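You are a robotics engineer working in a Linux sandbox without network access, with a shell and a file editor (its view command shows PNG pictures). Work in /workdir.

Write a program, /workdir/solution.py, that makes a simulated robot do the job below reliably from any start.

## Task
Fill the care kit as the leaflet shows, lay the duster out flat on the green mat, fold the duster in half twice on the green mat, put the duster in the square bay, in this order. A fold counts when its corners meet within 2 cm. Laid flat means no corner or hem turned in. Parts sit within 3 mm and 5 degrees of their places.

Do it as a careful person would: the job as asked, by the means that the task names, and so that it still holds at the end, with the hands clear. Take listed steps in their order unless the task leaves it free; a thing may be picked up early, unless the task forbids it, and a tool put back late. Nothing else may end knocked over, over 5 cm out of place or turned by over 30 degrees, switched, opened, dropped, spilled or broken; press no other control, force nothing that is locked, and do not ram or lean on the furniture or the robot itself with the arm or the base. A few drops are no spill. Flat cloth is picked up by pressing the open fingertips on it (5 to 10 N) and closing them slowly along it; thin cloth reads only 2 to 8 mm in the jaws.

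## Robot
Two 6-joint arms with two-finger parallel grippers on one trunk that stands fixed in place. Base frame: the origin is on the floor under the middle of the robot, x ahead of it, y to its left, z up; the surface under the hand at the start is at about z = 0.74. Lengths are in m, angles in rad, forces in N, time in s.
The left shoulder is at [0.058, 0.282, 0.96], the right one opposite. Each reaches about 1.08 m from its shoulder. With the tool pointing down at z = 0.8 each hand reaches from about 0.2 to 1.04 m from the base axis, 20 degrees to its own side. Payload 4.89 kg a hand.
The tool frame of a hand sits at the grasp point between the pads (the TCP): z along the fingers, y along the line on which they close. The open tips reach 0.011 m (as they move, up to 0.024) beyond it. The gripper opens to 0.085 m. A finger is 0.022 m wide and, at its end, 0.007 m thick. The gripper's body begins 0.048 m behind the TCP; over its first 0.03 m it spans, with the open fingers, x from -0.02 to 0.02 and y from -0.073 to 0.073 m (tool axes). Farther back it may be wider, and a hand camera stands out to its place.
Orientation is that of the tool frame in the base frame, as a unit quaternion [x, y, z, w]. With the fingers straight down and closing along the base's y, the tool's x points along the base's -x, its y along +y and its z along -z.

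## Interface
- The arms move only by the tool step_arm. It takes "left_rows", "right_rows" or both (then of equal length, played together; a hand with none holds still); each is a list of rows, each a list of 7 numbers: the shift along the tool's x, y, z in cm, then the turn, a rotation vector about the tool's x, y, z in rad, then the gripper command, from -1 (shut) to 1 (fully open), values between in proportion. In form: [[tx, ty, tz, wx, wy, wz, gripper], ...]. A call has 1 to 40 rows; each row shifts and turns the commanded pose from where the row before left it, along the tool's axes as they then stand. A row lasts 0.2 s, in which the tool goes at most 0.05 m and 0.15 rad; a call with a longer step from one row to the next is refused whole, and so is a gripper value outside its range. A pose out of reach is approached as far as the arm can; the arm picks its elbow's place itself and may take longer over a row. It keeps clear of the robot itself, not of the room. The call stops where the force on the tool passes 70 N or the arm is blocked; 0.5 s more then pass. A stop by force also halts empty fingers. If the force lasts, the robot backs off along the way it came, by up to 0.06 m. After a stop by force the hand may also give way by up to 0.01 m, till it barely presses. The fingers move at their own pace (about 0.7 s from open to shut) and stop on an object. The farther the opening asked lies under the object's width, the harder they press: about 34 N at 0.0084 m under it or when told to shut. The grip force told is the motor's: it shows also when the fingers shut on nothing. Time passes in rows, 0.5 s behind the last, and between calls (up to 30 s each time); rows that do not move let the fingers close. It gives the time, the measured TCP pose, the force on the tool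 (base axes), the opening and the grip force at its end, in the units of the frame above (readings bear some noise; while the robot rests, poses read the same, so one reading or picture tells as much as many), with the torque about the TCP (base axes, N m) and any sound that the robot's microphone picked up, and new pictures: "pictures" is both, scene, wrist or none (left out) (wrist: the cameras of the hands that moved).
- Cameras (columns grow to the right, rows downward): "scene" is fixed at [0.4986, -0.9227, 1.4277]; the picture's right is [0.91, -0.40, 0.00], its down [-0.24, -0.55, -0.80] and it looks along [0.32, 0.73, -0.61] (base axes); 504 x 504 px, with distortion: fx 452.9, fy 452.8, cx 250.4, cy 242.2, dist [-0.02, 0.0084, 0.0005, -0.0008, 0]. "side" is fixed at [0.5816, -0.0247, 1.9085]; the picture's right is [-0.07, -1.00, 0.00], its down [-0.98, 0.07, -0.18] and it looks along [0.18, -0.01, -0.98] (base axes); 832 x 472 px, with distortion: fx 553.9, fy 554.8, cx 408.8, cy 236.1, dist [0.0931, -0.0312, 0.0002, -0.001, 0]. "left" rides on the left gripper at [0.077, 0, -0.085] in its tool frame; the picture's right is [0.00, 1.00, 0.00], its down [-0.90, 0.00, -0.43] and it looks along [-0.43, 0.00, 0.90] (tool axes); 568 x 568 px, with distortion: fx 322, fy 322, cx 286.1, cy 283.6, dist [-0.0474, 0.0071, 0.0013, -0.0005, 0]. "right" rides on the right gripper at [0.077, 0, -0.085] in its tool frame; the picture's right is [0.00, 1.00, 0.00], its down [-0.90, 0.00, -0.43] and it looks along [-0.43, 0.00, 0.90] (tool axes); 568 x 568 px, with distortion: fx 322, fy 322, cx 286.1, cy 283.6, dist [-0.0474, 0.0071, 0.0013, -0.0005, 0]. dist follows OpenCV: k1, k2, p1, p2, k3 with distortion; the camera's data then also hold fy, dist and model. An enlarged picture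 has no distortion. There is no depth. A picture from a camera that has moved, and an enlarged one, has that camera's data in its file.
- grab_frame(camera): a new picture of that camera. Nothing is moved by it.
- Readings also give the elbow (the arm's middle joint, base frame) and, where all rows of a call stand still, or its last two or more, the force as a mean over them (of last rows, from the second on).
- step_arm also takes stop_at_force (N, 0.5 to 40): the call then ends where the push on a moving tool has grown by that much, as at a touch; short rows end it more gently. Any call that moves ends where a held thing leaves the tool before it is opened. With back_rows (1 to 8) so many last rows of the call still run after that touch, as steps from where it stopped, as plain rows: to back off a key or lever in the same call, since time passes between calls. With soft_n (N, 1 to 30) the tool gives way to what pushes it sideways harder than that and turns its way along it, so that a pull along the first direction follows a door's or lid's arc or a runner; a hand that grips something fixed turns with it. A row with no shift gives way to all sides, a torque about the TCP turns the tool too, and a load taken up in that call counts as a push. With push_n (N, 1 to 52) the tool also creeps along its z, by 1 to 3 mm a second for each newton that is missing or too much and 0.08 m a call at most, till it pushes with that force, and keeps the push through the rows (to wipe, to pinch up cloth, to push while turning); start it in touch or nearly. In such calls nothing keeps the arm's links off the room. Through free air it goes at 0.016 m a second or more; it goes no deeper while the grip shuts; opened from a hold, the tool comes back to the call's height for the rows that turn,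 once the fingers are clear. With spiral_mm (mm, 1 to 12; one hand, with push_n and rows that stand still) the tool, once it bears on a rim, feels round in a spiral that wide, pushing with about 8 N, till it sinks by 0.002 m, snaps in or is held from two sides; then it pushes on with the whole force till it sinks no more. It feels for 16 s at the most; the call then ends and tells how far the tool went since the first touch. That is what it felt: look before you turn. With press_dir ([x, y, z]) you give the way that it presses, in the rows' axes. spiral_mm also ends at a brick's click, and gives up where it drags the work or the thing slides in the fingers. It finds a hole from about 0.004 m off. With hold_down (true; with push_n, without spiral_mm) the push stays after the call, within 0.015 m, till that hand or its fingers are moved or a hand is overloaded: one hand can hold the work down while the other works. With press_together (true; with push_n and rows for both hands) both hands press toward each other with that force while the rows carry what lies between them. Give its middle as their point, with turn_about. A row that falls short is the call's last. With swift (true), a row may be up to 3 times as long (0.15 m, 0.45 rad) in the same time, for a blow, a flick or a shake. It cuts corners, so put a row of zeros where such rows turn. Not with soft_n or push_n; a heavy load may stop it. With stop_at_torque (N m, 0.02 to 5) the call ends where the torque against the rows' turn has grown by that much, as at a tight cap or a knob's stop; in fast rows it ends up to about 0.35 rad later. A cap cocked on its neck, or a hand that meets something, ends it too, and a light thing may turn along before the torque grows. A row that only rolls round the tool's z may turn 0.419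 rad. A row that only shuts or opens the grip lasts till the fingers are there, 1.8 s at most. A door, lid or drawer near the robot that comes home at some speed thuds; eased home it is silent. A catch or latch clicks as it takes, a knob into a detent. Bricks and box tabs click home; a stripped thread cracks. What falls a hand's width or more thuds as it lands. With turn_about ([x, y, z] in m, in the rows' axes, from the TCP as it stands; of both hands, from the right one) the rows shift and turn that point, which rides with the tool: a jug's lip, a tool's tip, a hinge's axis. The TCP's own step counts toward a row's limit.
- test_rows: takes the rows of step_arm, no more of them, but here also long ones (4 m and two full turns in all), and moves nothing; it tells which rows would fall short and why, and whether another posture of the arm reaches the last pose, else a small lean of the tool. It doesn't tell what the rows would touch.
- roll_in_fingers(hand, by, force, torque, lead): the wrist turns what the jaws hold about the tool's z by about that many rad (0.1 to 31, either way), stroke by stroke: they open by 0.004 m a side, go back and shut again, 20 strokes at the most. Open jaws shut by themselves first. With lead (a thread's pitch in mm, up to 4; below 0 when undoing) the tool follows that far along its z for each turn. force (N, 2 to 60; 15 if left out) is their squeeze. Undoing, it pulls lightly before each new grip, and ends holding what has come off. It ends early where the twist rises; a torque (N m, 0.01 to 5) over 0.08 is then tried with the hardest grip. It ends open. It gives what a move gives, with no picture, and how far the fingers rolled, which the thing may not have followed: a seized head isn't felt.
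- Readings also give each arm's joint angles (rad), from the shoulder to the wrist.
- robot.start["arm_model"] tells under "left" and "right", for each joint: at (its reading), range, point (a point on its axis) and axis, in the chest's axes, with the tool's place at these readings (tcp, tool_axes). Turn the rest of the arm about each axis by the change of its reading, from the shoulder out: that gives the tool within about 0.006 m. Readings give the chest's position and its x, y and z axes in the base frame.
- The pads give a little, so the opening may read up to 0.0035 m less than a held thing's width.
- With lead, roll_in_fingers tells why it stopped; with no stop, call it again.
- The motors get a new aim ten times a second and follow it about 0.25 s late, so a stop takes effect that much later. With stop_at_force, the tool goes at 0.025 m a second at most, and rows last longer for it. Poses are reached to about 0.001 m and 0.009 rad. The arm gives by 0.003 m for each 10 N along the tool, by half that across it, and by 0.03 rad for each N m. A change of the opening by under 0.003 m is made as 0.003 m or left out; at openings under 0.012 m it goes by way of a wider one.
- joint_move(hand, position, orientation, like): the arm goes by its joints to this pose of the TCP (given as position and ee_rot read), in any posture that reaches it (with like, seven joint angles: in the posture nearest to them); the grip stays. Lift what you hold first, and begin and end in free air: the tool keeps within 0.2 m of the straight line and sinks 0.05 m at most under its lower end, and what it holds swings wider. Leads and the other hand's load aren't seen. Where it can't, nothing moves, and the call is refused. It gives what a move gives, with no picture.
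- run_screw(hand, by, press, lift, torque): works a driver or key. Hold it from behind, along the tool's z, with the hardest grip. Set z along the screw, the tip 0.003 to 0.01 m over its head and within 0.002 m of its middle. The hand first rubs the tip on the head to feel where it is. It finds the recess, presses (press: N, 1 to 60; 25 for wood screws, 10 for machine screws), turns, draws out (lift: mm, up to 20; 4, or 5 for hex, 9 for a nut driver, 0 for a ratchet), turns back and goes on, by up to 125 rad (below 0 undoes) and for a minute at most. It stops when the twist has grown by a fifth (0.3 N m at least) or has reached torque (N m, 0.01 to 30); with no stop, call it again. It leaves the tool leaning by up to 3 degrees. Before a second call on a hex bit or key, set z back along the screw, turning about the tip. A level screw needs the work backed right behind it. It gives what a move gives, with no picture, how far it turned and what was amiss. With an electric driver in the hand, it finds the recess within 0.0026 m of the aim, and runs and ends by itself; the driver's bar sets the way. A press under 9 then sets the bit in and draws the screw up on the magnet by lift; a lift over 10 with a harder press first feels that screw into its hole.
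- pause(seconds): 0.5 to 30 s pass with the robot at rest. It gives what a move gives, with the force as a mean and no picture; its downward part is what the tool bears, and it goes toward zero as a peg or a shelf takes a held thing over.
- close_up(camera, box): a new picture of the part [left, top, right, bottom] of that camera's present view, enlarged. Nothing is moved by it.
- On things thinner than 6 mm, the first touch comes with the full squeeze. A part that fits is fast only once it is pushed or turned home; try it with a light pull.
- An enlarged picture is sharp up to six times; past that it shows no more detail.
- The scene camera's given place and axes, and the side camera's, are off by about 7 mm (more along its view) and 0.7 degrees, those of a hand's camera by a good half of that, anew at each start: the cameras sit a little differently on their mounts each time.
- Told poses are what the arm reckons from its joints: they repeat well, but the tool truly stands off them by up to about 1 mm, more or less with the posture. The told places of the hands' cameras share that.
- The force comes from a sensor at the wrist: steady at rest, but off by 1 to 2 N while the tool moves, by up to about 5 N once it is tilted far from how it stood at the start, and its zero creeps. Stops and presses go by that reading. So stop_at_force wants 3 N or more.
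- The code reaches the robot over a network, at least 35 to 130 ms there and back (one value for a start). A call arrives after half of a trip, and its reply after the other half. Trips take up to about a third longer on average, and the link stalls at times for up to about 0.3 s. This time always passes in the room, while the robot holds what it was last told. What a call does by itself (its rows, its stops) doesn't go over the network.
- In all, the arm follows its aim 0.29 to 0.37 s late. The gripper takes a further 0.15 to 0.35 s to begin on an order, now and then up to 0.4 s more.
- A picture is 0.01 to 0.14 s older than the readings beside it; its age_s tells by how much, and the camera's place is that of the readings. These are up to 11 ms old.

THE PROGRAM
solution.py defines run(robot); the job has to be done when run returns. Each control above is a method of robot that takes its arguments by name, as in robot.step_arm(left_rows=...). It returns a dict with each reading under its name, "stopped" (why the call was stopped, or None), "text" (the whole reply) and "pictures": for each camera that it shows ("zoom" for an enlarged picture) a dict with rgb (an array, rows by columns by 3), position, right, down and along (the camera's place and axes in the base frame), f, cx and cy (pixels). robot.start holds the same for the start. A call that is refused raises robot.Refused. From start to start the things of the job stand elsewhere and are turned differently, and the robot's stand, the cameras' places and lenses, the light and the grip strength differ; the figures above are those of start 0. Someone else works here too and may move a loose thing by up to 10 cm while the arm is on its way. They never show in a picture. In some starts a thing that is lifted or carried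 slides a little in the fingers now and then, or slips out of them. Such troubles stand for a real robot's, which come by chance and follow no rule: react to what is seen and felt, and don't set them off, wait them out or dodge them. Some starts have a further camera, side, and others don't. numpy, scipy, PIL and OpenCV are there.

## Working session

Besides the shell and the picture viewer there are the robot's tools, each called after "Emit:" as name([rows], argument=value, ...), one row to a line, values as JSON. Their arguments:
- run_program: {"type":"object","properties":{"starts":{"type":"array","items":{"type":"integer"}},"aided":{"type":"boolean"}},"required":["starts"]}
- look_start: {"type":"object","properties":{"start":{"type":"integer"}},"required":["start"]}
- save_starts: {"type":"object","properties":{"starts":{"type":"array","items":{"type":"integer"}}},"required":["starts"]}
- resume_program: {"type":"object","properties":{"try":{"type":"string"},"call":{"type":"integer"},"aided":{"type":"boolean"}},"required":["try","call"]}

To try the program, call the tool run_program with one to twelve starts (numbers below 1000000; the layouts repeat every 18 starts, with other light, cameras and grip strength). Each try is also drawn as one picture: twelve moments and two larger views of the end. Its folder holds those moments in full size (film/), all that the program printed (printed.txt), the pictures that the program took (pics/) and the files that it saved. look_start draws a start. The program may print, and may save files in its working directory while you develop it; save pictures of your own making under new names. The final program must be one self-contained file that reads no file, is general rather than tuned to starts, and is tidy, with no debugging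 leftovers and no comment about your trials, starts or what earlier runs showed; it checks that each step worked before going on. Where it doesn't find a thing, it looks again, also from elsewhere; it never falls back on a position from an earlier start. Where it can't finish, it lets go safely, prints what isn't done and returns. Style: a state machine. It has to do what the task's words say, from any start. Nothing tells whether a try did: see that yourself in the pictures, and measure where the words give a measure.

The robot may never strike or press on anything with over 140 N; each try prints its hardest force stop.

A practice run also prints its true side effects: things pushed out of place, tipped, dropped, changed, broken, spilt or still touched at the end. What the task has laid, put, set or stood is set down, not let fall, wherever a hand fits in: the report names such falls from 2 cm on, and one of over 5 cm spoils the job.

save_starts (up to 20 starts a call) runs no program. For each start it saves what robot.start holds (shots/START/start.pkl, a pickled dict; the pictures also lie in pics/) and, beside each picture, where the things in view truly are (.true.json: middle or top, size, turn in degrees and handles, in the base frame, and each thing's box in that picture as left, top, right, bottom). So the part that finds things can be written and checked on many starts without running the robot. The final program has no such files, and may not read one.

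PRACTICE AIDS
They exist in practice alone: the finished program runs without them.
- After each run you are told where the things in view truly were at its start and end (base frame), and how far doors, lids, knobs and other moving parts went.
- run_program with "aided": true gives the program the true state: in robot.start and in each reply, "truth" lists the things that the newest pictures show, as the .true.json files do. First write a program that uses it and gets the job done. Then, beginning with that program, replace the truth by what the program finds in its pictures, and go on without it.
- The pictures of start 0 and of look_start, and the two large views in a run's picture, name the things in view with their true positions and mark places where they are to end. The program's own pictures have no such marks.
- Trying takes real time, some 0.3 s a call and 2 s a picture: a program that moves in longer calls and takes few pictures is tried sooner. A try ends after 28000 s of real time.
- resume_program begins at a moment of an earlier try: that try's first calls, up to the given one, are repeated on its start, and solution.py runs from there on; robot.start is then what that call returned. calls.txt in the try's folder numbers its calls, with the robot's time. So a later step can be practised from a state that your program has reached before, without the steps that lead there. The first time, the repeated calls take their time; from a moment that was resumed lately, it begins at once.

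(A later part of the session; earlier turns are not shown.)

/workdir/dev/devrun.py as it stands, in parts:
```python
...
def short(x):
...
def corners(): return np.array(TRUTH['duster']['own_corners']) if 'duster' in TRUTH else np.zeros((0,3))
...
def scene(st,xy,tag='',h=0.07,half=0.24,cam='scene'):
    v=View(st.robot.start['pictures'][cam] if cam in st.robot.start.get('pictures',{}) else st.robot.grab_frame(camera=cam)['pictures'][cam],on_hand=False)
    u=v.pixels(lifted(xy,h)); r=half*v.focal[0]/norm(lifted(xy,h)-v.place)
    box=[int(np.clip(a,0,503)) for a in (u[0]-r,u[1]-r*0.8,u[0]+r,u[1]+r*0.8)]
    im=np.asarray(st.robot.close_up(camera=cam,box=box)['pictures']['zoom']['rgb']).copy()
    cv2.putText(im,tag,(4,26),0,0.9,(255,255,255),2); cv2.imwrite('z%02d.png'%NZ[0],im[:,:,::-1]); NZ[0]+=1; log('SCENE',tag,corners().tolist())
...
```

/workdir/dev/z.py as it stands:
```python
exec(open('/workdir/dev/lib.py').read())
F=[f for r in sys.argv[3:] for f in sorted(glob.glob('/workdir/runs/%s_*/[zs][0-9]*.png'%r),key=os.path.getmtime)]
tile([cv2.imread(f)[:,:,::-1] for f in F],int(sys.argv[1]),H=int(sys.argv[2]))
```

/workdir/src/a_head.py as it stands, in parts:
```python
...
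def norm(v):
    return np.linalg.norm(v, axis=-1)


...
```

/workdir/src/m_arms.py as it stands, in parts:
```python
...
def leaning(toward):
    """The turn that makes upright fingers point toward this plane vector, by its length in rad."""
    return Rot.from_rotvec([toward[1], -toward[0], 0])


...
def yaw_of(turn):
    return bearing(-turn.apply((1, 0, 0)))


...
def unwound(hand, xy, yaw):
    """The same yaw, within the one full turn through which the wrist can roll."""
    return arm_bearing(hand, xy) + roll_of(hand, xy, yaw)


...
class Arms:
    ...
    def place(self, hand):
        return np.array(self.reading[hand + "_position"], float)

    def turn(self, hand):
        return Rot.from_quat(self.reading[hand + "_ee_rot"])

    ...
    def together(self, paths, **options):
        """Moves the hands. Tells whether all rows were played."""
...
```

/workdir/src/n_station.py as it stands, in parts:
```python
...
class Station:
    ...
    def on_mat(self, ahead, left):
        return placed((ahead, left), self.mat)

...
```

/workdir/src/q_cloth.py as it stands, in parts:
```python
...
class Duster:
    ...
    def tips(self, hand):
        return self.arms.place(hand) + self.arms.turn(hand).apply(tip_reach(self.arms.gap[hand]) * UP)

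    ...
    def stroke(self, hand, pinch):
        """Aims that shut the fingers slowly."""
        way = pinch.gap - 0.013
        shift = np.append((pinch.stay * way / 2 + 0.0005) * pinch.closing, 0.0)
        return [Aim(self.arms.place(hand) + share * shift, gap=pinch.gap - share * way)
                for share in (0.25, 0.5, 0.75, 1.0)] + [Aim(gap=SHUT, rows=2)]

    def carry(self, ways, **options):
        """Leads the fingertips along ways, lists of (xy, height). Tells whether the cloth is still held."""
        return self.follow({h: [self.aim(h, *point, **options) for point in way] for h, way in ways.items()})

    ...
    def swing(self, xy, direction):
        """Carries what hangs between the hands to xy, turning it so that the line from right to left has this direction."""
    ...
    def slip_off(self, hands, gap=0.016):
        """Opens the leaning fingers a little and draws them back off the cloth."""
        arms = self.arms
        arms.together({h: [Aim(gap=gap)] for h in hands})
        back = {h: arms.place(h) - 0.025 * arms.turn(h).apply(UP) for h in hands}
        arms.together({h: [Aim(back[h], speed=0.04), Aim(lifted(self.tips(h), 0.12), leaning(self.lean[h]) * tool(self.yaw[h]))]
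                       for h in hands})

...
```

```bash
cd /workdir; cat src/r_spread.py; cat src/e_shape.py
```

```text
# ---------------------------------------------------------------- spreading the duster

HANG = 0.315
DRAWING_OUT = ((0.27, HANG - 0.02), (0.26, HANG - 0.05), (0.035, 0.055), (0.0, 0.025), (0.0, 0.012))
CLEAN_CUT = 0.0085

# What was last done to the duster, and where the fingers left it.
Lay = namedtuple("Lay", "kind held")


class Spreading:
    """The states that lay the duster out flat on the mat."""

    def __init__(self, duster):
        self.duster, self.station = duster, duster.station
        self.then = None
        self.chance = np.random.default_rng(0)
        self.forget()

    def forget(self):
        self.last = Lay(None, [])
        self.pair = None
        self.rounds = self.misses = self.idle = 0
        self.best_area = 0.0
        self.brushed = self.smoothed = False

    @property
    def home(self):
        """Where the middle of the flat duster is to be: on the mat, and in reach of both hands."""
        return self.station.on_mat(-0.025, np.clip(-0.25 * self.station.mat[1], -0.02, 0.02))

    # ---- states

    def survey(self):
        """Looks at the duster and decides what it needs."""
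        self.rounds += 1
        if self.rounds > V.get('rounds', 45):
            raise Trouble("the duster cannot be laid flat")
        shape = self.duster.find()
        if not self.smoothed and self.trailing_hem(shape):
            return self.smooth
        if shape.open:
            aslant, shape = shape, self.duster.look_at_corners()
            if self.turned_corners(shape) and not self.brushed:
                return self.brush_corners
            if self.is_flat(shape, aslant):
                return self.then
        self.idle = 0 if shape.open or shape.area > self.best_area + 0.04 else self.idle + (self.misses != 1)
        self.best_area = max(self.best_area, shape.area)
        cost, self.pair = self.best_pair(shape)
        if self.last.kind == "corner" and cost > 2.5:
            cost, self.pair = min((cost, self.pair), self.diagonal(shape), key=lambda option: option[0])
        return self.lay_by_hem if cost < (7.0 if self.last.kind else 2.5) and self.idle < 3 else self.lay_by_corner

    def smooth(self):
        """Slides the duster back by the hem that trailed, which draws out what the fingers left of a ridge."""
        left, right = self.trailing_hem(self.duster.shape)
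        middle, along = (left.xy + right.xy) / 2, unit(left.xy - right.xy)
        way = np.sign(middle[0] - self.duster.shape.middle[0])
        start = middle + 0.013 * way * across(along)
        end = np.array([way * max(way * self.home[0] + 0.135, way * start[0] + 0.035), self.home[1]])
        self.station.rest(*HANDS)
        self.duster.yaw = {h: -SIDE[h] * np.pi / 2 for h in HANDS}
        self.duster.slide({h: start + SIDE[h] * 0.115 * along for h in HANDS}, {h: end + (0, SIDE[h] * 0.115) for h in HANDS})
        self.smoothed = True
        return self.survey

    def brush_corners(self):
        for corner in self.turned_corners(self.duster.shape):
            self.duster.brush(corner)
        self.brushed = True
        return self.survey

    def lay_by_corner(self):
        """Hangs the duster from one tip and draws it out sideways: its far end is then a true corner."""
        duster = self.duster
        hand, tip = min(((h, t) for h in HANDS for t in duster.shape.tips), key=lambda pick: self.tip_cost(*pick))
        pinch = self.hem_pinch(tip, heading(-SIDE[hand])) if tip.flat else self.nip(tip)
        side, x = SIDE[hand], self.home[0] - 0.01
        start = max(self.home[1] - 0.11, -0.13) if hand == "left" else self.home[1] + 0.25
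        done = duster.pinch({hand: pinch}, over=0.04) and duster.carry({hand: [(pinch.xy, 0.1)]})
        if done:
            self.station.rest(HANDS[hand == "left"])
            duster.yaw[hand] = -side * 0.5
            done = duster.carry({hand: [((x, start + side * 0.25), 0.3), ((x, start + side * 0.17), 0.44)]})
        if done:
            duster.shake(hand)
            duster.expected = np.array([x, start + side * 0.19])
            done = duster.carry({hand: [((x, start), 0.40), ((x, start + side * 0.03), 0.33), ((x, start + side * 0.38), 0.02)]})
            self.best_area = 0.0
        return self.finish("corner", [hand], done)

    def lay_by_hem(self):
        """Hangs the duster from two tips and draws it out over the mat.

        The same face stays up, unless a corner that is tucked under has to be got at.
        """
        duster, shape, (left, right) = self.duster, self.duster.shape, self.pair
        along = unit(left.xy - right.xy)
        clean = self.is_hem(shape, left, right)
        pinches = {hand: self.hem_pinch(tip, -SIDE[hand] * along) if abs(tip.angle - np.pi / 2) < 0.4 else self.nip(tip)
                   for hand, tip in zip(HANDS, self.pair)}
        half = norm(pinches["left"].xy - pinches["right"].xy) / 2 - (0.001 if clean else 0.008)
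        flip = bool(self.tucked_corners(shape))
        ahead = np.sign(across(along) @ (shape.middle - left.xy)) * (-1 if flip else 1)

        def both(*points):
            y = self.home[1] if clean else max(self.home[1] + 0.01, self.station.mat[1] - 0.125 + half)
            return {h: [((self.home[0] + ahead * x, y + SIDE[h] * half), height) for x, height in points] for h in HANDS}

        done = duster.pinch(pinches) and duster.carry({h: [(p.xy, 0.08)] for h, p in pinches.items()})
        if done:
            for hand, pinch in pinches.items():
                yaw = duster.yaw[hand] - wrap(bearing(along) - np.pi / 2)
                yaw -= wrap(yaw - np.pi / 2, np.pi) * bool(pinch.stay)
                duster.yaw[hand] = np.clip(yaw, -2.7, 2.7)
            duster.expected = self.home
            done = duster.carry(both((0.0, 0.25), (-0.08, HANG)))
        if done:
            half = half if clean else duster.pull_taut()
            end = 0.145 if clean or ahead > 0 else 0.12
            done = duster.carry(both(*((end - back, height) for back, height in DRAWING_OUT)))
        return self.finish("flip" if flip else "clean" if clean and shape.open else "hem", HANDS, done)

    def finish(self, kind, hands, done):
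        if done:
            self.last = Lay(kind, [self.duster.tips(hand)[:2] for hand in hands])
            self.brushed = self.smoothed = False
        self.misses = 0 if done else self.misses + 1
        self.duster.let_go(hands)
        return self.survey

    # ---- judging

    def trailing_hem(self, shape):
        """The left and right corner of the hem that trailed in the last lay, if the duster lies nearly open."""
        if len(self.last.held) == 2 and shape.area > 0.78:
            for left, right, _ in self.pairs(shape):
                if (left.xy[1] - right.xy[1] > 0.26 and self.is_hem(shape, left, right)
                        and not self.was_held(left) and not self.was_held(right)):
                    return left, right
        return None

    def turned_corners(self, shape):
        return [tip for tip in shape.tips if tip.cut > CLEAN_CUT] if shape.open else []

    def tucked_corners(self, shape):
        """Corners that neither hanging free nor brushing has turned back."""
        return [tip for tip in self.turned_corners(shape) if self.last.kind == "clean" and not self.was_held(tip)]

    def was_held(self, tip):
        return any(norm(xy - tip.xy) < 0.08 for xy in self.last.held)

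    def is_flat(self, shape, aslant):
        """A corner that looks short from above but whole from aslant is not turned in: it curls up a little."""
        return (shape.open and shape.half.min() > 0.143 and shape.flaw < 0.01 and shape.lies_within(self.station.mat, MAT_SIDE / 2)
                and all(tip.cut < 0.014 and aslant.gap_to(tip.xy) < 0.006 for tip in self.turned_corners(shape)))

    @staticmethod
    def is_hem(shape, left, right):
        """Whether two tips are flat corners with a whole, straight hem between them."""
        return (left.flat and right.flat and abs(norm(left.xy - right.xy) - 0.295) < 0.015
                and shape.gap_to(np.linspace(left.xy, right.xy, 11)[1:-1]).max() < 0.015)

    # ---- planning

    def awkwardness(self, hand, tip):
        """What speaks against this hand taking this tip: the reach, and the tray beside the mat."""
        xy = tip.xy + 0.025 * tip.inward
        return max(stretch_of(hand, xy) - 0.92, 0) / 0.01 + max(self.station.mat[1] - 0.17 - xy[1], 0) / 0.005

    def luck(self):
        """A little chance, so that what has failed is not repeated for ever."""
        return self.chance.random() * min(self.misses + self.idle, 3)

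    def tip_cost(self, hand, tip):
        """Far ends of the duster are likely to be corners; the one that trailed last is a clean one."""
        far = norm(tip.xy - self.last.held[0]) if self.last.kind == "corner" else self.duster.shape.span_from(tip.xy)
        return (0.05 * max(tip.angle - 1.6, 0) - far + 0.03 * self.awkwardness(hand, tip)
                + 0.08 * (hand == "right") + 0.02 * self.luck())

    def pairs(self, shape):
        """The pairs of tips, left one first, that the hands can take together, and how awkward that is."""
        for left in shape.tips:
            for right in shape.tips:
                hem = left.xy - right.xy
                if norm(hem) > 0.21 and hem[1] > -0.2 * norm(hem):
                    room = room_between([tip.xy + 0.03 * tip.inward for tip in (left, right)])
                    if room > 0.12:
                        yield left, right, (self.awkwardness("left", left) + self.awkwardness("right", right)
                                            + 0.8 * abs(unit(hem)[0]) + 0.5 * self.luck())

    def best_pair(self, shape):
        """The two tips that are most like the ends of one hem, and how unlike they are."""
        options = [(np.inf, None)]
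        for left, right, cost in self.pairs(shape):
            hem = left.xy - right.xy
            sides = (shape.outline - left.xy) @ across(unit(hem))
            cost += max((norm(hem) - 0.302) / 0.008, (0.29 - norm(hem)) / 0.025, 0) + min(sides.max(), -sides.min()) / 0.04
            for tip, way in ((left, -unit(hem)), (right, unit(hem))):
                if tip.flat:
                    cost += min(abs(np.arccos(tip.inward @ way) - np.pi / 4) / 0.4, 1.0) + 20 * max(tip.cut - CLEAN_CUT, 0)
                elif shape.span_from(tip.xy) > 0.32 and shape.span_from(tip.xy) > shape.length - 0.012:
                    cost += 0.6
                else:
                    cost += 1.0 + min(abs(tip.angle - np.pi / 2) / 0.5, 1.5)
            if self.was_held(left) and self.was_held(right):
                cost += -3.0 if self.tucked_corners(shape) else 3.0
            options.append((cost, (left, right)))
        return min(options, key=lambda option: option[0])

    def diagonal(self, shape):
        """The two ends of the drawn-out duster. Laid from these it is a triangle, whose point is a third corner."""
        options = [(2.5 + cost + (shape.length - norm(left.xy - right.xy)) / 0.02 + max(0.32 - shape.length, 0) / 0.01,
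                    (left, right)) for left, right, cost in self.pairs(shape)]
        return min(options + [(np.inf, None)], key=lambda option: option[0])

    def nip(self, tip):
        """A small pinch that takes a tip and little else."""
        more = 0.005 * (self.misses % 3)
        return Pinch(tip.xy + (0.014 + more) * tip.inward, tip.inward, 0.04 + more)

    def hem_pinch(self, tip, toward):
        """A pinch across that edge of a square tip which runs most nearly toward.

        On the open duster it spares the very corner, which would keep a bend.
        """
        shape, gap = self.duster.shape, 0.036 + 0.005 * (self.misses % 3)
        side = np.sign(across(tip.inward) @ toward) or 1.0
        edge = heading(bearing(tip.inward) + side * tip.angle / 2)
        foot = shape.nearest(tip.xy + (0.034 if shape.open else 0.014) * edge)
        inward = -side * across(edge)
        return Pinch(foot + (gap / 2 + 0.006) * inward, inward, gap, 0.95)


# ---------------------------------------------------------------- the duster's outline

# A pointed place of the outline: its angle, and the direction in which the cloth lies from it.
# A flat one is where two straight edges would meet squarely; cut is how far the cloth stays short of that.
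Tip = namedtuple("Tip", "xy angle inward flat cut", defaults=(False, 0.0))
STEP = 0.002


def is_yellow(view):
    red, blue = view.tone @ RED, view.tone @ BLUE
    return (red + 0.3 * blue < -0.07) & (blue < 0.04) & (red > -0.26) & (red < 0.17)


class Shape:
    """The duster as seen from above. Of several views, the steepest has the say at each place."""

    def __init__(self, views, plan):
        points = lifted(plan.xy, 0.003)
        votes, seen = np.zeros((2, *plan.xy.shape[:2]))
        for view in views:
            weight = view.sees(points) / (0.05 + norm(plan.xy - view.place[:2])) ** 4
            votes += weight * (view.at(view.pixels(points), is_yellow(view).astype(np.float32)) - 0.49)
            seen += weight
        mask = largest(morph(morph(votes > 0, cv2.MORPH_CLOSE, 1), cv2.MORPH_OPEN, 1))
        mask = ndimage.binary_fill_holes(mask)
        self.views = views
        self.area = mask.sum() * plan.cell ** 2 / DUSTER_SIDE ** 2
        self.found = self.area > 0.03
        if self.found:
            self.unseen = plan.xy[morph(mask, cv2.MORPH_DILATE, 3) & (seen == 0)]
            self.middle = plan.xy[mask].mean(0)
            self.outline = self.even_outline(plan.outline(mask))
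            self.length = max(self.span_from(xy) for xy in self.outline[::2])
            self.pose, self.half = self.fit_box()
            self.flaw = self.gap_to(placed(box_outline(*self.half, 25, trim=0.025)[0], self.pose)).max()
            self.open = self.area > 0.84 and self.flaw < 0.022
            self.tips = self.find_corners()
            self.tips += [tip for tip in (self.box_corners() if self.open else self.find_tips())
                          if all(norm(tip.xy - corner.xy) > 0.03 for corner in self.tips)]

    @staticmethod
    def even_outline(border):
        """The border, smoothed and with evenly spaced points."""
        border = ndimage.gaussian_filter1d(border, 1.0, axis=0, mode="wrap")
        closed = np.vstack([border, border[:1]])
        run = np.append(0, np.cumsum(norm(np.diff(closed, axis=0))))
        return np.column_stack([np.interp(np.arange(0, run[-1], STEP), run, axis) for axis in closed.T])

    def angles(self, arm):
        """At each point of the outline: the inner angle between the points so far on and back, and its middle."""
        on, back = (np.roll(self.outline, way * int(arm / STEP), 0) - self.outline for way in (-1, 1))
        start = np.arctan2(on[:, 1], on[:, 0])
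        angle = (np.arctan2(back[:, 1], back[:, 0]) - start) % (2 * np.pi)
        return angle, start + angle / 2

    def find_tips(self):
        sharp = self.angles(0.014)[0]
        angle, middle = self.angles(0.028)
        both = sharp + angle
        peaks = (both == ndimage.minimum_filter1d(both, 21, mode="wrap")) & (both < np.radians(295))
        return [Tip(self.outline[i], angle[i], heading(middle[i])) for i in np.flatnonzero(peaks)]

    def edge_lines(self, way):
        """For each point of the outline, the line through a stretch further on or back: middle, direction, scatter."""
        steps = np.arange(9, 41)
        stretch = self.outline[(np.arange(len(self.outline))[:, None] + way * steps) % len(self.outline)]
        middle = stretch.mean(1)
        direction = unit(np.einsum("k,nkj->nj", steps - steps.mean(), stretch))
        return middle, direction, np.einsum("nkj,nj->nk", stretch - middle[:, None], across(direction)).std(1)

    def find_corners(self):
        (a, on, rough_on), (b, back, rough_back) = self.edge_lines(1), self.edge_lines(-1)
        angle = np.arctan2(np.sum(across(on) * back, -1), np.sum(on * back, -1))
        meet = a + on * (np.sum((b - a) * across(back), -1) / np.minimum(np.sum(on * across(back), -1), -0.1))[:, None]
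        rough = np.maximum(rough_on, rough_back)
        flaw = np.abs(angle - np.pi / 2) / 0.3 + rough / 0.002 + norm(meet - self.outline) / 0.01
        good = (np.abs(angle - np.pi / 2) < 0.27) & (rough < 0.0022) & (norm(meet - self.outline) < 0.022)
        peaks = good & (flaw == ndimage.minimum_filter1d(np.where(good, flaw, np.inf), 41, mode="wrap"))
        return [Tip(meet[i], angle[i], unit(on[i] + back[i]), True, self.gap_to(meet[i])) for i in np.flatnonzero(peaks)]

    def span_from(self, xy):
        return norm(self.outline - xy).max()

    def gap_to(self, points):
        return norm(np.asarray(points)[..., None, :] - self.outline).min(-1)

    def fit_box(self):
        """The rectangle that the outline follows: its pose and its half sides."""
        centre, size, degrees = cv2.minAreaRect(self.outline.astype(np.float32))
        yaw = wrap(np.radians(degrees), np.pi / 2)
        size = size if abs(wrap(np.radians(degrees) - yaw, np.pi)) < 0.1 else size[::-1]

        def misses(s):
            return np.max(np.abs(placed(self.outline - s[:2], (0, 0, -s[2]))) - s[3:], axis=1)

        box = least_squares(misses, [*centre, yaw, *np.divide(size, 2)], loss="cauchy", f_scale=0.003, x_scale=0.001).x
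        return box[:3], box[3:]

    def box_corners(self):
        places = placed(self.half * np.array([(1, 1), (-1, 1), (-1, -1), (1, -1)]), self.pose)
        return [Tip(xy, np.pi / 2, unit(self.pose[:2] - xy), True, self.gap_to(xy)) for xy in places]

    def nearest(self, xy):
        return self.outline[np.argmin(norm(self.outline - xy))]

    def lies_within(self, pose, half):
        return (np.abs(placed(self.outline - pose[:2], (0, 0, -pose[2]))) < half).all()
```

```bash
cd /workdir; cat src/a_head.py src/m_arms.py src/n_station.py src/y_run.py; sed -n 120,145p runs/044_start70/calls.txt | cut -c1-160; grep -n "#12[3-9] \|#13[0-9] " runs/044_start70/log.txt | cut -c1-260
```

```text
"""Fills the leather care kit, then spreads, folds and packs the duster.

The job is a state machine (see Job.run). Every state looks before it acts, checks its own
result and names the state that follows. All places come from the hand cameras, which are
first calibrated on the edges of the green mat.
"""
from collections import Counter, namedtuple

import cv2
import numpy as np
from scipy import ndimage
from scipy.optimize import least_squares
from scipy.spatial.transform import Rotation as Rot

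HANDS = ("left", "right")
SIDE = {"left": 1.0, "right": -1.0}
UP = np.array([0.0, 0.0, 1.0])

BENCH_Z = 0.74
MAT_SIDE = 0.38
DUSTER_SIDE = 0.30


# ---------------------------------------------------------------- geometry

def unit(v):
    v = np.asarray(v, float)
    return v / (np.linalg.norm(v, axis=-1, keepdims=True) + 1e-12)


def norm(v):
    return np.linalg.norm(v, axis=-1)


def heading(angle):
    return np.array([np.cos(angle), np.sin(angle)])


def bearing(v):
    return float(np.arctan2(v[1], v[0]))


def across(v):
    """The plane vector v turned a quarter turn to the left."""
    v = np.asarray(v, float)
    return np.stack([-v[..., 1], v[..., 0]], -1)


def wrap(angle, period=2 * np.pi):
    return (angle + period / 2) % period - period / 2


def lifted(xy, height=0.0):
    """Plane points as space points, so high over the bench."""
    xy = np.asarray(xy, float)[..., :2]
    return np.concatenate([xy, np.full(xy.shape[:-1] + (1,), BENCH_Z + height)], -1)


def placed(local, pose):
    """Points given in a thing's own plane frame, for the thing at pose (x, y, yaw)."""
    local = np.asarray(local, float)
    ahead = heading(pose[2])
    return np.asarray(pose[:2]) + local[..., :1] * ahead + local[..., 1:2] * across(ahead)


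def box_outline(half_x, half_y, count, trim=0.0):
    """Points on a centred rectangle, and their outward normals."""
    run = np.linspace(-1, 1, count)[:, None]
    points, normals = [], []
    for normal, out, along in (((1, 0), half_x, half_y), ((-1, 0), half_x, half_y),
                               ((0, 1), half_y, half_x), ((0, -1), half_y, half_x)):
        points.append(np.multiply(normal, out) + run * across(normal) * (along - trim))
        normals.append(np.tile(normal, (count, 1)))
    return np.concatenate(points), np.concatenate(normals).astype(float)


def ring(count):
    angles = np.arange(count) * 2 * np.pi / count
    return np.stack([np.cos(angles), np.sin(angles)], -1)


def gap_to_segment(point, a, b):
    share = np.clip(np.sum((point - a) * (b - a), -1) / (np.sum((b - a) ** 2) + 1e-12), 0, 1)
    return norm(point - a - np.multiply.outer(share, b - a))


class Trouble(Exception):
    """A step cannot be done."""


# ---------------------------------------------------------------- moving the hands

OPEN, SHUT = 0.085, 0.0
TRAVEL, CARRY, CREEP = 0.22, 0.09, 0.02
CLEAR = 0.135
MOST_ROLL = 2.95
ARM_FOOT = {hand: np.array([0.06, 0.42 * SIDE[hand]]) for hand in HANDS}

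# A waypoint. What is None stays as it is; gap is the opening asked from its first row on.
Aim = namedtuple("Aim", "place turn gap speed rows", defaults=(None, None, None, TRAVEL, 1))


def tool(yaw=0.0):
    """Fingers down and turned by yaw."""
    return Rot.from_euler("z", yaw) * Rot.from_quat([0, 1, 0, 0])


def leaning(toward):
    """The turn that makes upright fingers point toward this plane vector, by its length in rad."""
    return Rot.from_rotvec([toward[1], -toward[0], 0])


def tip_reach(gap):
    """How far the fingertips stand beyond the TCP at this opening."""
    return np.interp(gap, (0.03, 0.045, 0.06, OPEN), (0.0245, 0.023, 0.0195, 0.0105))


def yaw_of(turn):
    return bearing(-turn.apply((1, 0, 0)))


def stretch_of(hand, xy):
    return norm(np.asarray(xy)[..., :2] - ARM_FOOT[hand])


def arm_bearing(hand, xy):
    """The way in which the arm points when its hand is upright over xy."""
    return bearing(np.asarray(xy)[:2] - ARM_FOOT[hand]) + SIDE[hand] * np.arcsin(0.133 / stretch_of(hand, xy))


def roll_of(hand, xy, yaw):
    """How far the wrist is rolled for this yaw over xy."""
    return wrap(yaw - arm_bearing(hand, xy))


def unwound(hand, xy, yaw):
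    """The same yaw, within the one full turn through which the wrist can roll."""
    return arm_bearing(hand, xy) + roll_of(hand, xy, yaw)


def room_between(places):
    """How far the two arms stay apart, seen from above, with the hands upright at these places."""
    lines = []
    for hand, xy in zip(HANDS, places):
        way = heading(arm_bearing(hand, xy))
        wrist = xy - 0.1 * way
        forearm = wrist + SIDE[hand] * 0.133 * across(way)
        lines.append(np.vstack([np.linspace(xy, wrist, 4), np.linspace(wrist, forearm, 5),
                                np.linspace(forearm, forearm - 0.4 * way, 12)]))
    return norm(lines[0][:, None] - lines[1]).min()


class Arms:
    """Plays waypoints given in the base frame, and keeps the latest readings."""

    def __init__(self, robot):
        self.robot = robot
        self.reading = robot.start
        self.gap = dict.fromkeys(HANDS, OPEN)

    def place(self, hand):
        return np.array(self.reading[hand + "_position"], float)

    def turn(self, hand):
        return Rot.from_quat(self.reading[hand + "_ee_rot"])

    def width(self, hand):
        return self.reading[hand + "_gripper_width"]

    def force(self, hand):
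        return np.array(self.reading[hand + "_wrist_force"], float)

    def reached(self, hand, aim):
        return norm(self.place(hand) - aim.place) < 0.02

    def rows(self, paths):
        """The rows of step_arm for each hand's list of aims; the lists are played together."""
        at = {hand: (self.place(hand), self.turn(hand)) for hand in paths}
        rows = {hand: [] for hand in paths}
        for aims in zip(*paths.values()):
            legs, count = {}, 1
            for hand, aim in zip(paths, aims):
                place, turn = at[hand]
                at[hand] = (place if aim.place is None else np.asarray(aim.place, float),
                            turn if aim.turn is None else aim.turn)
                self.gap[hand] = self.gap[hand] if aim.gap is None else aim.gap
                shift, twist = at[hand][0] - place, (turn.inv() * at[hand][1]).as_rotvec()
                legs[hand] = turn, shift, twist
                count = max(count, aim.rows, int(np.ceil(max(norm(shift) / aim.speed * 5, norm(twist) / 0.14))))
            for hand, (turn, shift, twist) in legs.items():
                grip = np.clip(2 * self.gap[hand] / OPEN - 1, -1, 1)
                for row in range(count):
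                    step = (turn * Rot.from_rotvec(twist * row / count)).inv().apply(shift * 100 / count)
                    rows[hand].append([float(v) for v in (*step, *(twist / count), grip)])
        return rows

    def together(self, paths, **options):
        """Moves the hands. Tells whether all rows were played."""
        rows = self.rows(paths)
        for first in range(0, max(map(len, rows.values())), 40):
            part = {hand + "_rows": rows[hand][first:first + 40] for hand in rows}
            self.reading = self.robot.step_arm(**part, **options)
            if self.reading["stopped"]:
                return False
        return True

    def move(self, hand, *aims, **options):
        return self.together({hand: aims}, **options)

    def approach(self, hand, place, turn=None, gap=None):
        """Aims that lead a hand to a place over the top of all that stands on the bench."""
        here, level = self.place(hand), BENCH_Z + CLEAR
        first, last = (np.append(end[:2], max(end[2], level)) for end in (here, place))
        turn = self.turn(hand) if turn is None else turn
        halfway = tool((unwound(hand, here, yaw_of(self.turn(hand))) + unwound(hand, place, yaw_of(turn))) / 2)
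        return [Aim(first), Aim((first + last) / 2, halfway, gap), Aim(last, turn), Aim(place)]

    def settle(self, hand, place, turn, tolerance):
        """Corrects the hand's pose until the readings agree with it."""
        for _ in range(5):
            if norm((self.place(hand) - place)[:2]) < tolerance and (self.turn(hand).inv() * turn).magnitude() < 0.006:
                break
            if not self.move(hand, Aim(place, turn), Aim()):
                break


# ---------------------------------------------------------------- looking round the bench

class Station:
    """The hands with their cameras, and the place of the mat that all else is reckoned from."""

    def __init__(self, robot):
        self.robot = robot
        self.arms = Arms(robot)
        self.mount = dict.fromkeys(HANDS)
        self.bench = dict.fromkeys(HANDS)
        self.mat = self.edge = None

    def on_mat(self, ahead, left):
        return placed((ahead, left), self.mat)

    def snap(self, hand):
        picture = self.robot.grab_frame(camera=hand)["pictures"][hand]
        return View(picture, mount=self.mount[hand], bench=self.bench[hand])

    def look(self, hand, xy, height, yaw=0.0):
        """A picture from the open hand held so high over xy, or as near to that as it reaches."""
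        out = np.asarray(xy, float) - ARM_FOOT[hand]
        out *= min(1.0, np.interp(height, (0.13, 0.33, 0.41), (0.89, 0.835, 0.785)) / norm(out))
        place = lifted(ARM_FOOT[hand] + out, height)
        self.make_room(hand, place)
        self.arms.move(hand, *self.arms.approach(hand, place, tool(yaw), OPEN), Aim())
        return self.snap(hand)

    def rest_place(self, hand):
        side = 0.0 if self.mat is None else self.mat[1]
        return np.array([0.62, side + 0.40 * SIDE[hand], BENCH_Z + 0.24])

    def rest(self, *hands):
        self.arms.together({h: self.arms.approach(h, self.rest_place(h), tool()) for h in hands})

    def make_room(self, hand, place):
        """Takes the other hand out of the way of a hand that is to go to place."""
        other = HANDS[hand == "left"]
        if (place[1] - self.arms.place(other)[1]) * SIDE[hand] < 0.33:
            self.rest(other)

    def find_mat(self):
        pictures = self.robot.start["pictures"]
        views = [View(picture, on_hand=name in HANDS) for name, picture in pictures.items()]
        for hand, side in (("right", -0.15), ("left", 0.15), ("right", -0.45), ("left", 0.45)):
            self.mat = spot_mat(views)
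            if self.mat is not None:
                return
            views.append(self.look(hand, (0.7, side), 0.3))
        raise Trouble("the green mat is not to be seen")

    def calibrate(self, hand):
        """Finds how the hand's camera sits, from three views of the mat's edges."""
        side, views = SIDE[hand], []
        for shift in (0.0, 0.04):
            for ahead, left, height, yaw in ((-0.04, 0.06, 0.30, 0.0), (-0.05, 0.10, 0.26, -1.57),
                                             (-0.09, 0.14, 0.15, 0.7)):
                views.append(self.look(hand, self.on_mat(ahead - shift, side * left), height + shift, side * yaw))
            fit = fit_mat(views, self.mat)
            edge = None if fit is None else fit_bench_edge(views, fit[0])
            if edge is not None:
                (self.mat, self.mount[hand]), self.edge = fit, edge
                rgb = np.concatenate([view.rgb for view in views])
                self.bench[hand] = np.median(tones(rgb[is_wood(rgb)]), 0)
                return
        raise Trouble("the %s camera does not show the edges of the mat" % hand)


# ---------------------------------------------------------------- the state machine

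def run(robot):
    station = Station(robot)
    duster = Duster(station)
    spreading = Spreading(duster)
    kit = Kit(station, spreading.survey)
    folding = Folding(duster, kit, spreading)
    spreading.then = folding.fold_once

    def prepare():
        station.find_mat()
        for hand in HANDS:
            station.calibrate(hand)
        return kit.find_part

    state = prepare
    try:
        while state is not None:
            state = state()
    except (Trouble, robot.Refused) as trouble:
        print("Not done:", trouble)
    station.rest(*HANDS)
120 303.4 s grab_frame
121 306.4 s step_arm
122 310.9 s step_arm
123 311.0 s grab_frame
124 313.9 s step_arm
125 313.9 s grab_frame
126 316.9 s step_arm
127 323.2 s step_arm
128 324.8 s step_arm
129 325.9 s step_arm
130 335.0 s step_arm
131 338.3 s step_arm
132 341.9 s step_arm
133 347.8 s step_arm
134 349.1 s step_arm
135 351.8 s step_arm
136 355.4 s step_arm
137 355.5 s grab_frame
138 359.3 s step_arm
139 363.0 s step_arm
140 363.1 s grab_frame
141 364.7 s step_arm
142 368.9 s step_arm
143 371.4 s step_arm
144 376.9 s step_arm
145 378.3 s step_arm
178:   #123 pic left tin[0.62, 0.444, 0.753] brush[0.665, 0.326, 0.756] bottle[0.746, 0.391, 0.779] slicker[0.69, 0.446, 0.771] tray[0.78, -0.42, 0.751]
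179:   #124 t=314/542 look<look_at_corners<lac  l[0.6562, -0.0109, 0.891] F[0.5, 0.6, 0.1] w85.3 
180:   #125 pic left tin[0.62, 0.444, 0.753] brush[0.665, 0.326, 0.756] bottle[0.746, 0.391, 0.779] slicker[0.69, 0.446, 0.771] tray[0.78, -0.42, 0.751]
183:   #126 t=317/546 rest<pinch<fold  l[0.6194, 0.2906, 0.98] F[0.1, 0.0, 0.3] w85.3 r[0.6208, -0.509, 0.9798] F[-0.4, -0.4, -0.2] w84.8 
184:   #127 t=323/551 hover<pinch<fold  l[0.6363, -0.0882, 0.7793] F[-0.1, 0.9, 1.3] w65.2 r[0.7525, -0.0896, 0.7787] F[-0.5, -0.5, 0.2] w64.8 
185:   #128 t=325/555 pinch<fold<fold_again {'stop_at_force': 4} l[0.6365, -0.0893, 0.7634] F[-0.3, 1.3, 1.6] w65.2 r[0.7524, -0.0898, 0.7614] F[-0.5, -0.3, 0.2] w64.8 
186:   #129 t=326/558 pinch<fold<fold_again {'push_n': 9} l[0.6375, -0.0899, 0.7624] F[-1.3, 1.8, 5.2] w65.6 r[0.7526, -0.0897, 0.7592] F[-2.7, -1.1, 11.3] w66.0 
187:   #130 t=335/595 pinch<fold<fold_again {'push_n': 9} l[0.6367, -0.0892, 0.7684] F[0.9, 1.2, 10.4] w4.4 r[0.7527, -0.0888, 0.7662] F[-0.3, -0.4, 9.0] w4.8 
189:   #131 t=338/603 follow<carry<fold  l[0.6366, -0.0888, 0.9125] F[-0.1, 1.1, -0.1] w4.4 r[0.7521, -0.0898, 0.9094] F[-0.1, 0.1, -0.6] w4.4 
191:   #132 t=342/618 follow<swing<fold<fold_again  l[0.5419, 0.0212, 0.9168] F[1.3, -0.2, 0.0] w4.4 r[0.5426, -0.0942, 0.9142] F[0.2, -0.3, -0.1] w4.4 
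192:   #133 t=348/651 follow<carry<fold  l[0.7532, 0.0219, 0.7739] F[1.1, -0.1, 0.0] w4.4 r[0.7546, -0.0923, 0.7721] F[-1.7, -1.7, -0.1] w4.4 
194:   #134 t=349/655 slip_off<fold<fold_again  l[0.7532, 0.0219, 0.7737] F[1.2, -0.2, 0.2] w16.4 r[0.7546, -0.0923, 0.7717] F[-1.4, -1.7, -0.5] w15.6 
195:   #135 t=352/665 slip_off<fold<fold_again  l[0.7399, 0.0123, 0.8605] F[0.9, 0.9, 0.2] w16.4 r[0.7406, -0.0927, 0.8603] F[0.2, 0.4, 0.2] w15.6 
197:   #136 t=355/669 look<view_pockets<turn_packet  r[0.8855, -0.4347, 0.8863] F[-0.3, 0.0, -0.1] w85.3 
198:   #137 pic right tin[0.62, 0.444, 0.753] brush[0.665, 0.326, 0.756] bottle[0.746, 0.391, 0.779] slicker[0.69, 0.446, 0.771] tray[0.78, -0.42, 0.751]
200:   #138 t=359/673 rest<find<find<turn_packet  l[0.6199, 0.2902, 0.9795] F[-0.3, 0.4, -0.1] w16.4 r[0.62, -0.5082, 0.9796] F[-1.0, 0.0, -0.5] w85.3 
201:   #139 t=363/676 look<look_at<find  r[0.7103, -0.0602, 1.0715] F[0.2, -0.3, 0.3] w85.3 
```

```bash
cd /workdir; cp dev/exp.py dev/exp48.py; sed -n 175,205p runs/044_start70/log.txt | grep -v "#" | cut -c1-400; cat dev/last.sh; cat > dev/exp.py <<'EOF'
def truth(st):
    st.robot.grab_frame(camera='scene'); return corners().copy()
def run(robot):
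    st,du,sp,fo=job(robot,'044_start70'); A=du.arms
    du.lean['left']=np.array([0.4,0.0])
    for h in HANDS: du.yaw[h]=unwound(h,A.place(h),yaw_of(leaning(-du.lean[h])*A.turn(h)))
    P={'left':Pinch(np.array([0.6428,-0.0896]),np.array([0,1.]),0.065),'right':Pinch(np.array([0.7523,-0.0897]),np.array([0,1.]),0.065)}
    def shot(tag,h=0.06):
        xy=(du.tips('left')+du.tips('right'))[:2]/2; scene(st,xy,tag,h,0.17); log('K',tag,np.round(1000*truth(st)).astype(int).tolist(),short(du.tips('left')),short(du.tips('right')))
    shot('pre',0.02)
    A.together({h:[du.aim(h,p.xy,0.003,gap=p.gap,level=True,speed=CREEP)] for h,p in P.items()},stop_at_force=4)
    A.together({h:[Aim(rows=2)] for h in P},push_n=9)
    A.together({h:du.stroke(h,p) for h,p in P.items()},push_n=9)
    shot('pinch',0.02)
    half=norm(du.tips('left')[:2]-du.tips('right')[:2])/2; left=0.07; trail=0.6; end=-0.05
    def both(*points):
        return {h:[(st.on_mat(a,left+SIDE[h]*half),z,(-l,0.0)) for a,z,l in points] for h in HANDS}
    du.carry({h:[(du.tips(h)[:2],0.07)] for h in HANDS},speed=0.06); shot('l70')
    du.carry({h:[(du.tips(h)[:2],0.15)] for h in HANDS},speed=0.06); shot('l150')
    du.swing(st.on_mat(st.edge-0.04,left),st.mat[2]+np.pi/2); shot('swung')
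    for i,p in enumerate(((st.edge-0.04,0.04,0.0),(st.edge+0.025,0.025,trail/2),(st.edge+0.065,0.02,trail),(st.edge+0.11,0.02,trail),(end-0.015,0.02,trail),(end,0.012,trail))):
        du.carry(both(p),speed=0.07); shot('land%d'%i,-0.02 if i<3 else 0.0)
    du.slip_off(HANDS); shot('off',0.0)
EOF
```

```text
SHAPE 6 c area 0.493 open 0.51 top 0.753 box [0.6946, -0.0896, -0.0006] [147.0, 295.0] flaw 4 cuts [1, 3, 2, 5] D [9, 6, 295, 291, 300, 286] corners [[0.623, -0.24, 0.744], [0.626, -0.231, 0.744], [0.628, 0.06, 0.741], [0.624, 0.055, 0.741]]
check_strip() -> fold_again
pinch({left:([0.6428, -0.0896],[0.0006, 1.0],0.065,0),right:([0.7523, -0.0897],[0.0006, 1.0],0.065,0)}) -> True
carry({left:(([0.6464, -0.0892],0.15)),right:(([0.7527, -0.0888],0.15))}) -> True
carry({left:(([0.5422, 0.0128],0.04,(-0,0)),([0.6072, 0.0129],0.025,(-0.3,0)),([0.6472, 0.013],0.02,(-0.6,0)),([0.7257, 0.0131],0.02,(-0.6,0)),([0.7407, 0.0131],0.012,(-0.6,0))),right:(([0.5424, -0.0935],0.04,(-0,0)),([0.6074, -0.0934],0.025,(-0.3,0)),([0.6474, -0.0934],0.02,(-0.6,0)),([0.7259, -0.0933],0.02,(-0.6,0)),([0.7409, -0.0933],0.012,(-0.6,0)))}) -> True
fold_again() -> turn_packet
fit_tray(V,[0.78, -0.42, 0.0],(tin,slicker,bottle)) -> [0.7811, -0.4196, 0.0019]
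SHAPE 7  area 0.273 open 0.28 top 0.762 box [0.705, -0.0456, 0.1318] [165.0, 151.0] flaw 10 cuts [2, 7, 5] D [31, 3, 37, 11, 40, 8] corners [[0.606, -0.002, 0.745], [0.632, 0.014, 0.745], [0.635, 0.025, 0.745], [0.634, 0.022, 0.745]]
#!/bin/bash
# last.sh cols H pattern
cd /workdir; d=$(ls -d runs/* | tail -1); echo $d; grep "${3:-SHAPE\|ZOOM\|SCENE\|STOP\|False}" $d/log.txt | cut -c1-250; tail -5 $d/printed.txt; python3 dev/z.py $1 $2 $(basename $d | cut -c1-3); date
```

Emit:
resume_program(try="044_start70", call=127, aided=true)

```text
start 70: the program ran to its end; ended at 359 s after 50 calls; force stops 0; side effects: none; picture: runs/049_start70/film.png
truly, at the start (base frame, m): wax tin middle [0.688, 0.094, 0.753], turned -40.0 degrees; horsehair brush middle [0.665, 0.326, 0.756], turned -100.0 degrees; balm bottle middle [0.746, 0.391, 0.779], turned -36.0 degrees; edge slicker middle [0.801, 0.233, 0.771], turned -13.0 degrees; duster middle [0.927, 0.148, 0.759], its own corners [[0.879, 0.251, 0.741], [0.914, 0.148, 0.741], [1.045, 0.085, 0.747], [0.855, 0.149, 0.741]], 25% lying open; green mat top [0.79, -0.11, 0.74], turned -90.0 degrees; square bay top [0.738, -0.42, 0.745], turned -90.0 degrees; care kit tray middle [0.78, -0.42, 0.751], turned -90.0 degrees; door lever middle [0.389, 0.672, 1.021], turned to -0.0 degrees (shut 0.0, open 40.0); care kit leaflet middle [1.147, -0.379, 0.873], turned -95.0 degrees
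truly, at the end (base frame, m): wax tin middle [0.62, 0.444, 0.753], turned 50.0 degrees; horsehair brush middle [0.665, 0.326, 0.756], turned -100.0 degrees; balm bottle middle [0.746, 0.391, 0.779], turned -36.0 degrees; edge slicker middle [0.69, 0.446, 0.771], turned 78.0 degrees; duster middle [0.692, -0.038, 0.745], its own corners [[0.597, 0.008, 0.744], [0.625, 0.024, 0.745], [0.626, 0.034, 0.744], [0.626, 0.032, 0.745]], 28% lying open; green mat top [0.79, -0.11, 0.74], turned -90.0 degrees; square bay top [0.738, -0.42, 0.745], turned -90.0 degrees; care kit tray middle [0.78, -0.42, 0.751], turned -90.0 degrees
truly, parts that move: door lever turns from 0 (shut) to 40 (open) degrees: -0 at the start, -0 to -0 on the way, -0 at the end
```

```bash
cd /workdir; bash dev/last.sh 4 380 "^K "
```

```text
runs/049_start70
K pre [[623, -240, 744], [626, -231, 744], [628, 60, 741], [624, 55, 741]] [0.6432, -0.0879, 0.7632] [0.7525, -0.0898, 0.7609]
K pinch [[637, -224, 744], [635, -208, 745], [625, 28, 741], [622, 24, 741]] [0.6463, -0.0892, 0.7457] [0.7528, -0.0893, 0.7418]
K l70 [[633, -194, 744], [631, -174, 743], [624, -3, 741], [620, -7, 741]] [0.6457, -0.0889, 0.8098] [0.752, -0.0893, 0.805]
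K l150 [[653, -90, 751], [634, -93, 786], [625, -86, 775], [625, -92, 772]] [0.6454, -0.0889, 0.8941] [0.7526, -0.0894, 0.89]
K swung [[539, 7, 753], [537, 27, 788], [544, 35, 779], [537, 36, 778]] [0.5356, 0.0127, 0.899] [0.5357, -0.0941, 0.8933]
K land0 [[534, 7, 639], [534, 26, 673], [541, 35, 665], [534, 36, 663]] [0.5353, 0.0128, 0.7847] [0.536, -0.0927, 0.7799]
K land1 [[565, 5, 633], [567, 26, 666], [574, 32, 660], [568, 32, 658]] [0.6008, 0.0135, 0.7685] [0.6009, -0.0935, 0.7648]
K land2 [[561, 9, 670], [562, 25, 700], [573, 34, 695], [565, 33, 696]] [0.6404, 0.0131, 0.7634] [0.6404, -0.0937, 0.7597]
K land3 [[545, 10, 744], [573, 26, 745], [575, 36, 744], [574, 34, 745]] [0.6855, 0.0139, 0.7633] [0.6862, -0.0931, 0.7608]
K land4 [[585, 11, 745], [614, 26, 745], [615, 36, 744], [615, 34, 745]] [0.7259, 0.0128, 0.7633] [0.726, -0.0927, 0.7598]
K land5 [[597, 9, 744], [624, 24, 745], [626, 34, 744], [625, 33, 745]] [0.74, 0.0133, 0.7554] [0.7403, -0.0931, 0.7525]
K off [[597, 8, 744], [625, 24, 745], [626, 34, 744], [626, 32, 745]] [0.7413, 0.0039, 0.8372] [0.7409, -0.093, 0.8349]
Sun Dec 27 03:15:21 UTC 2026
```

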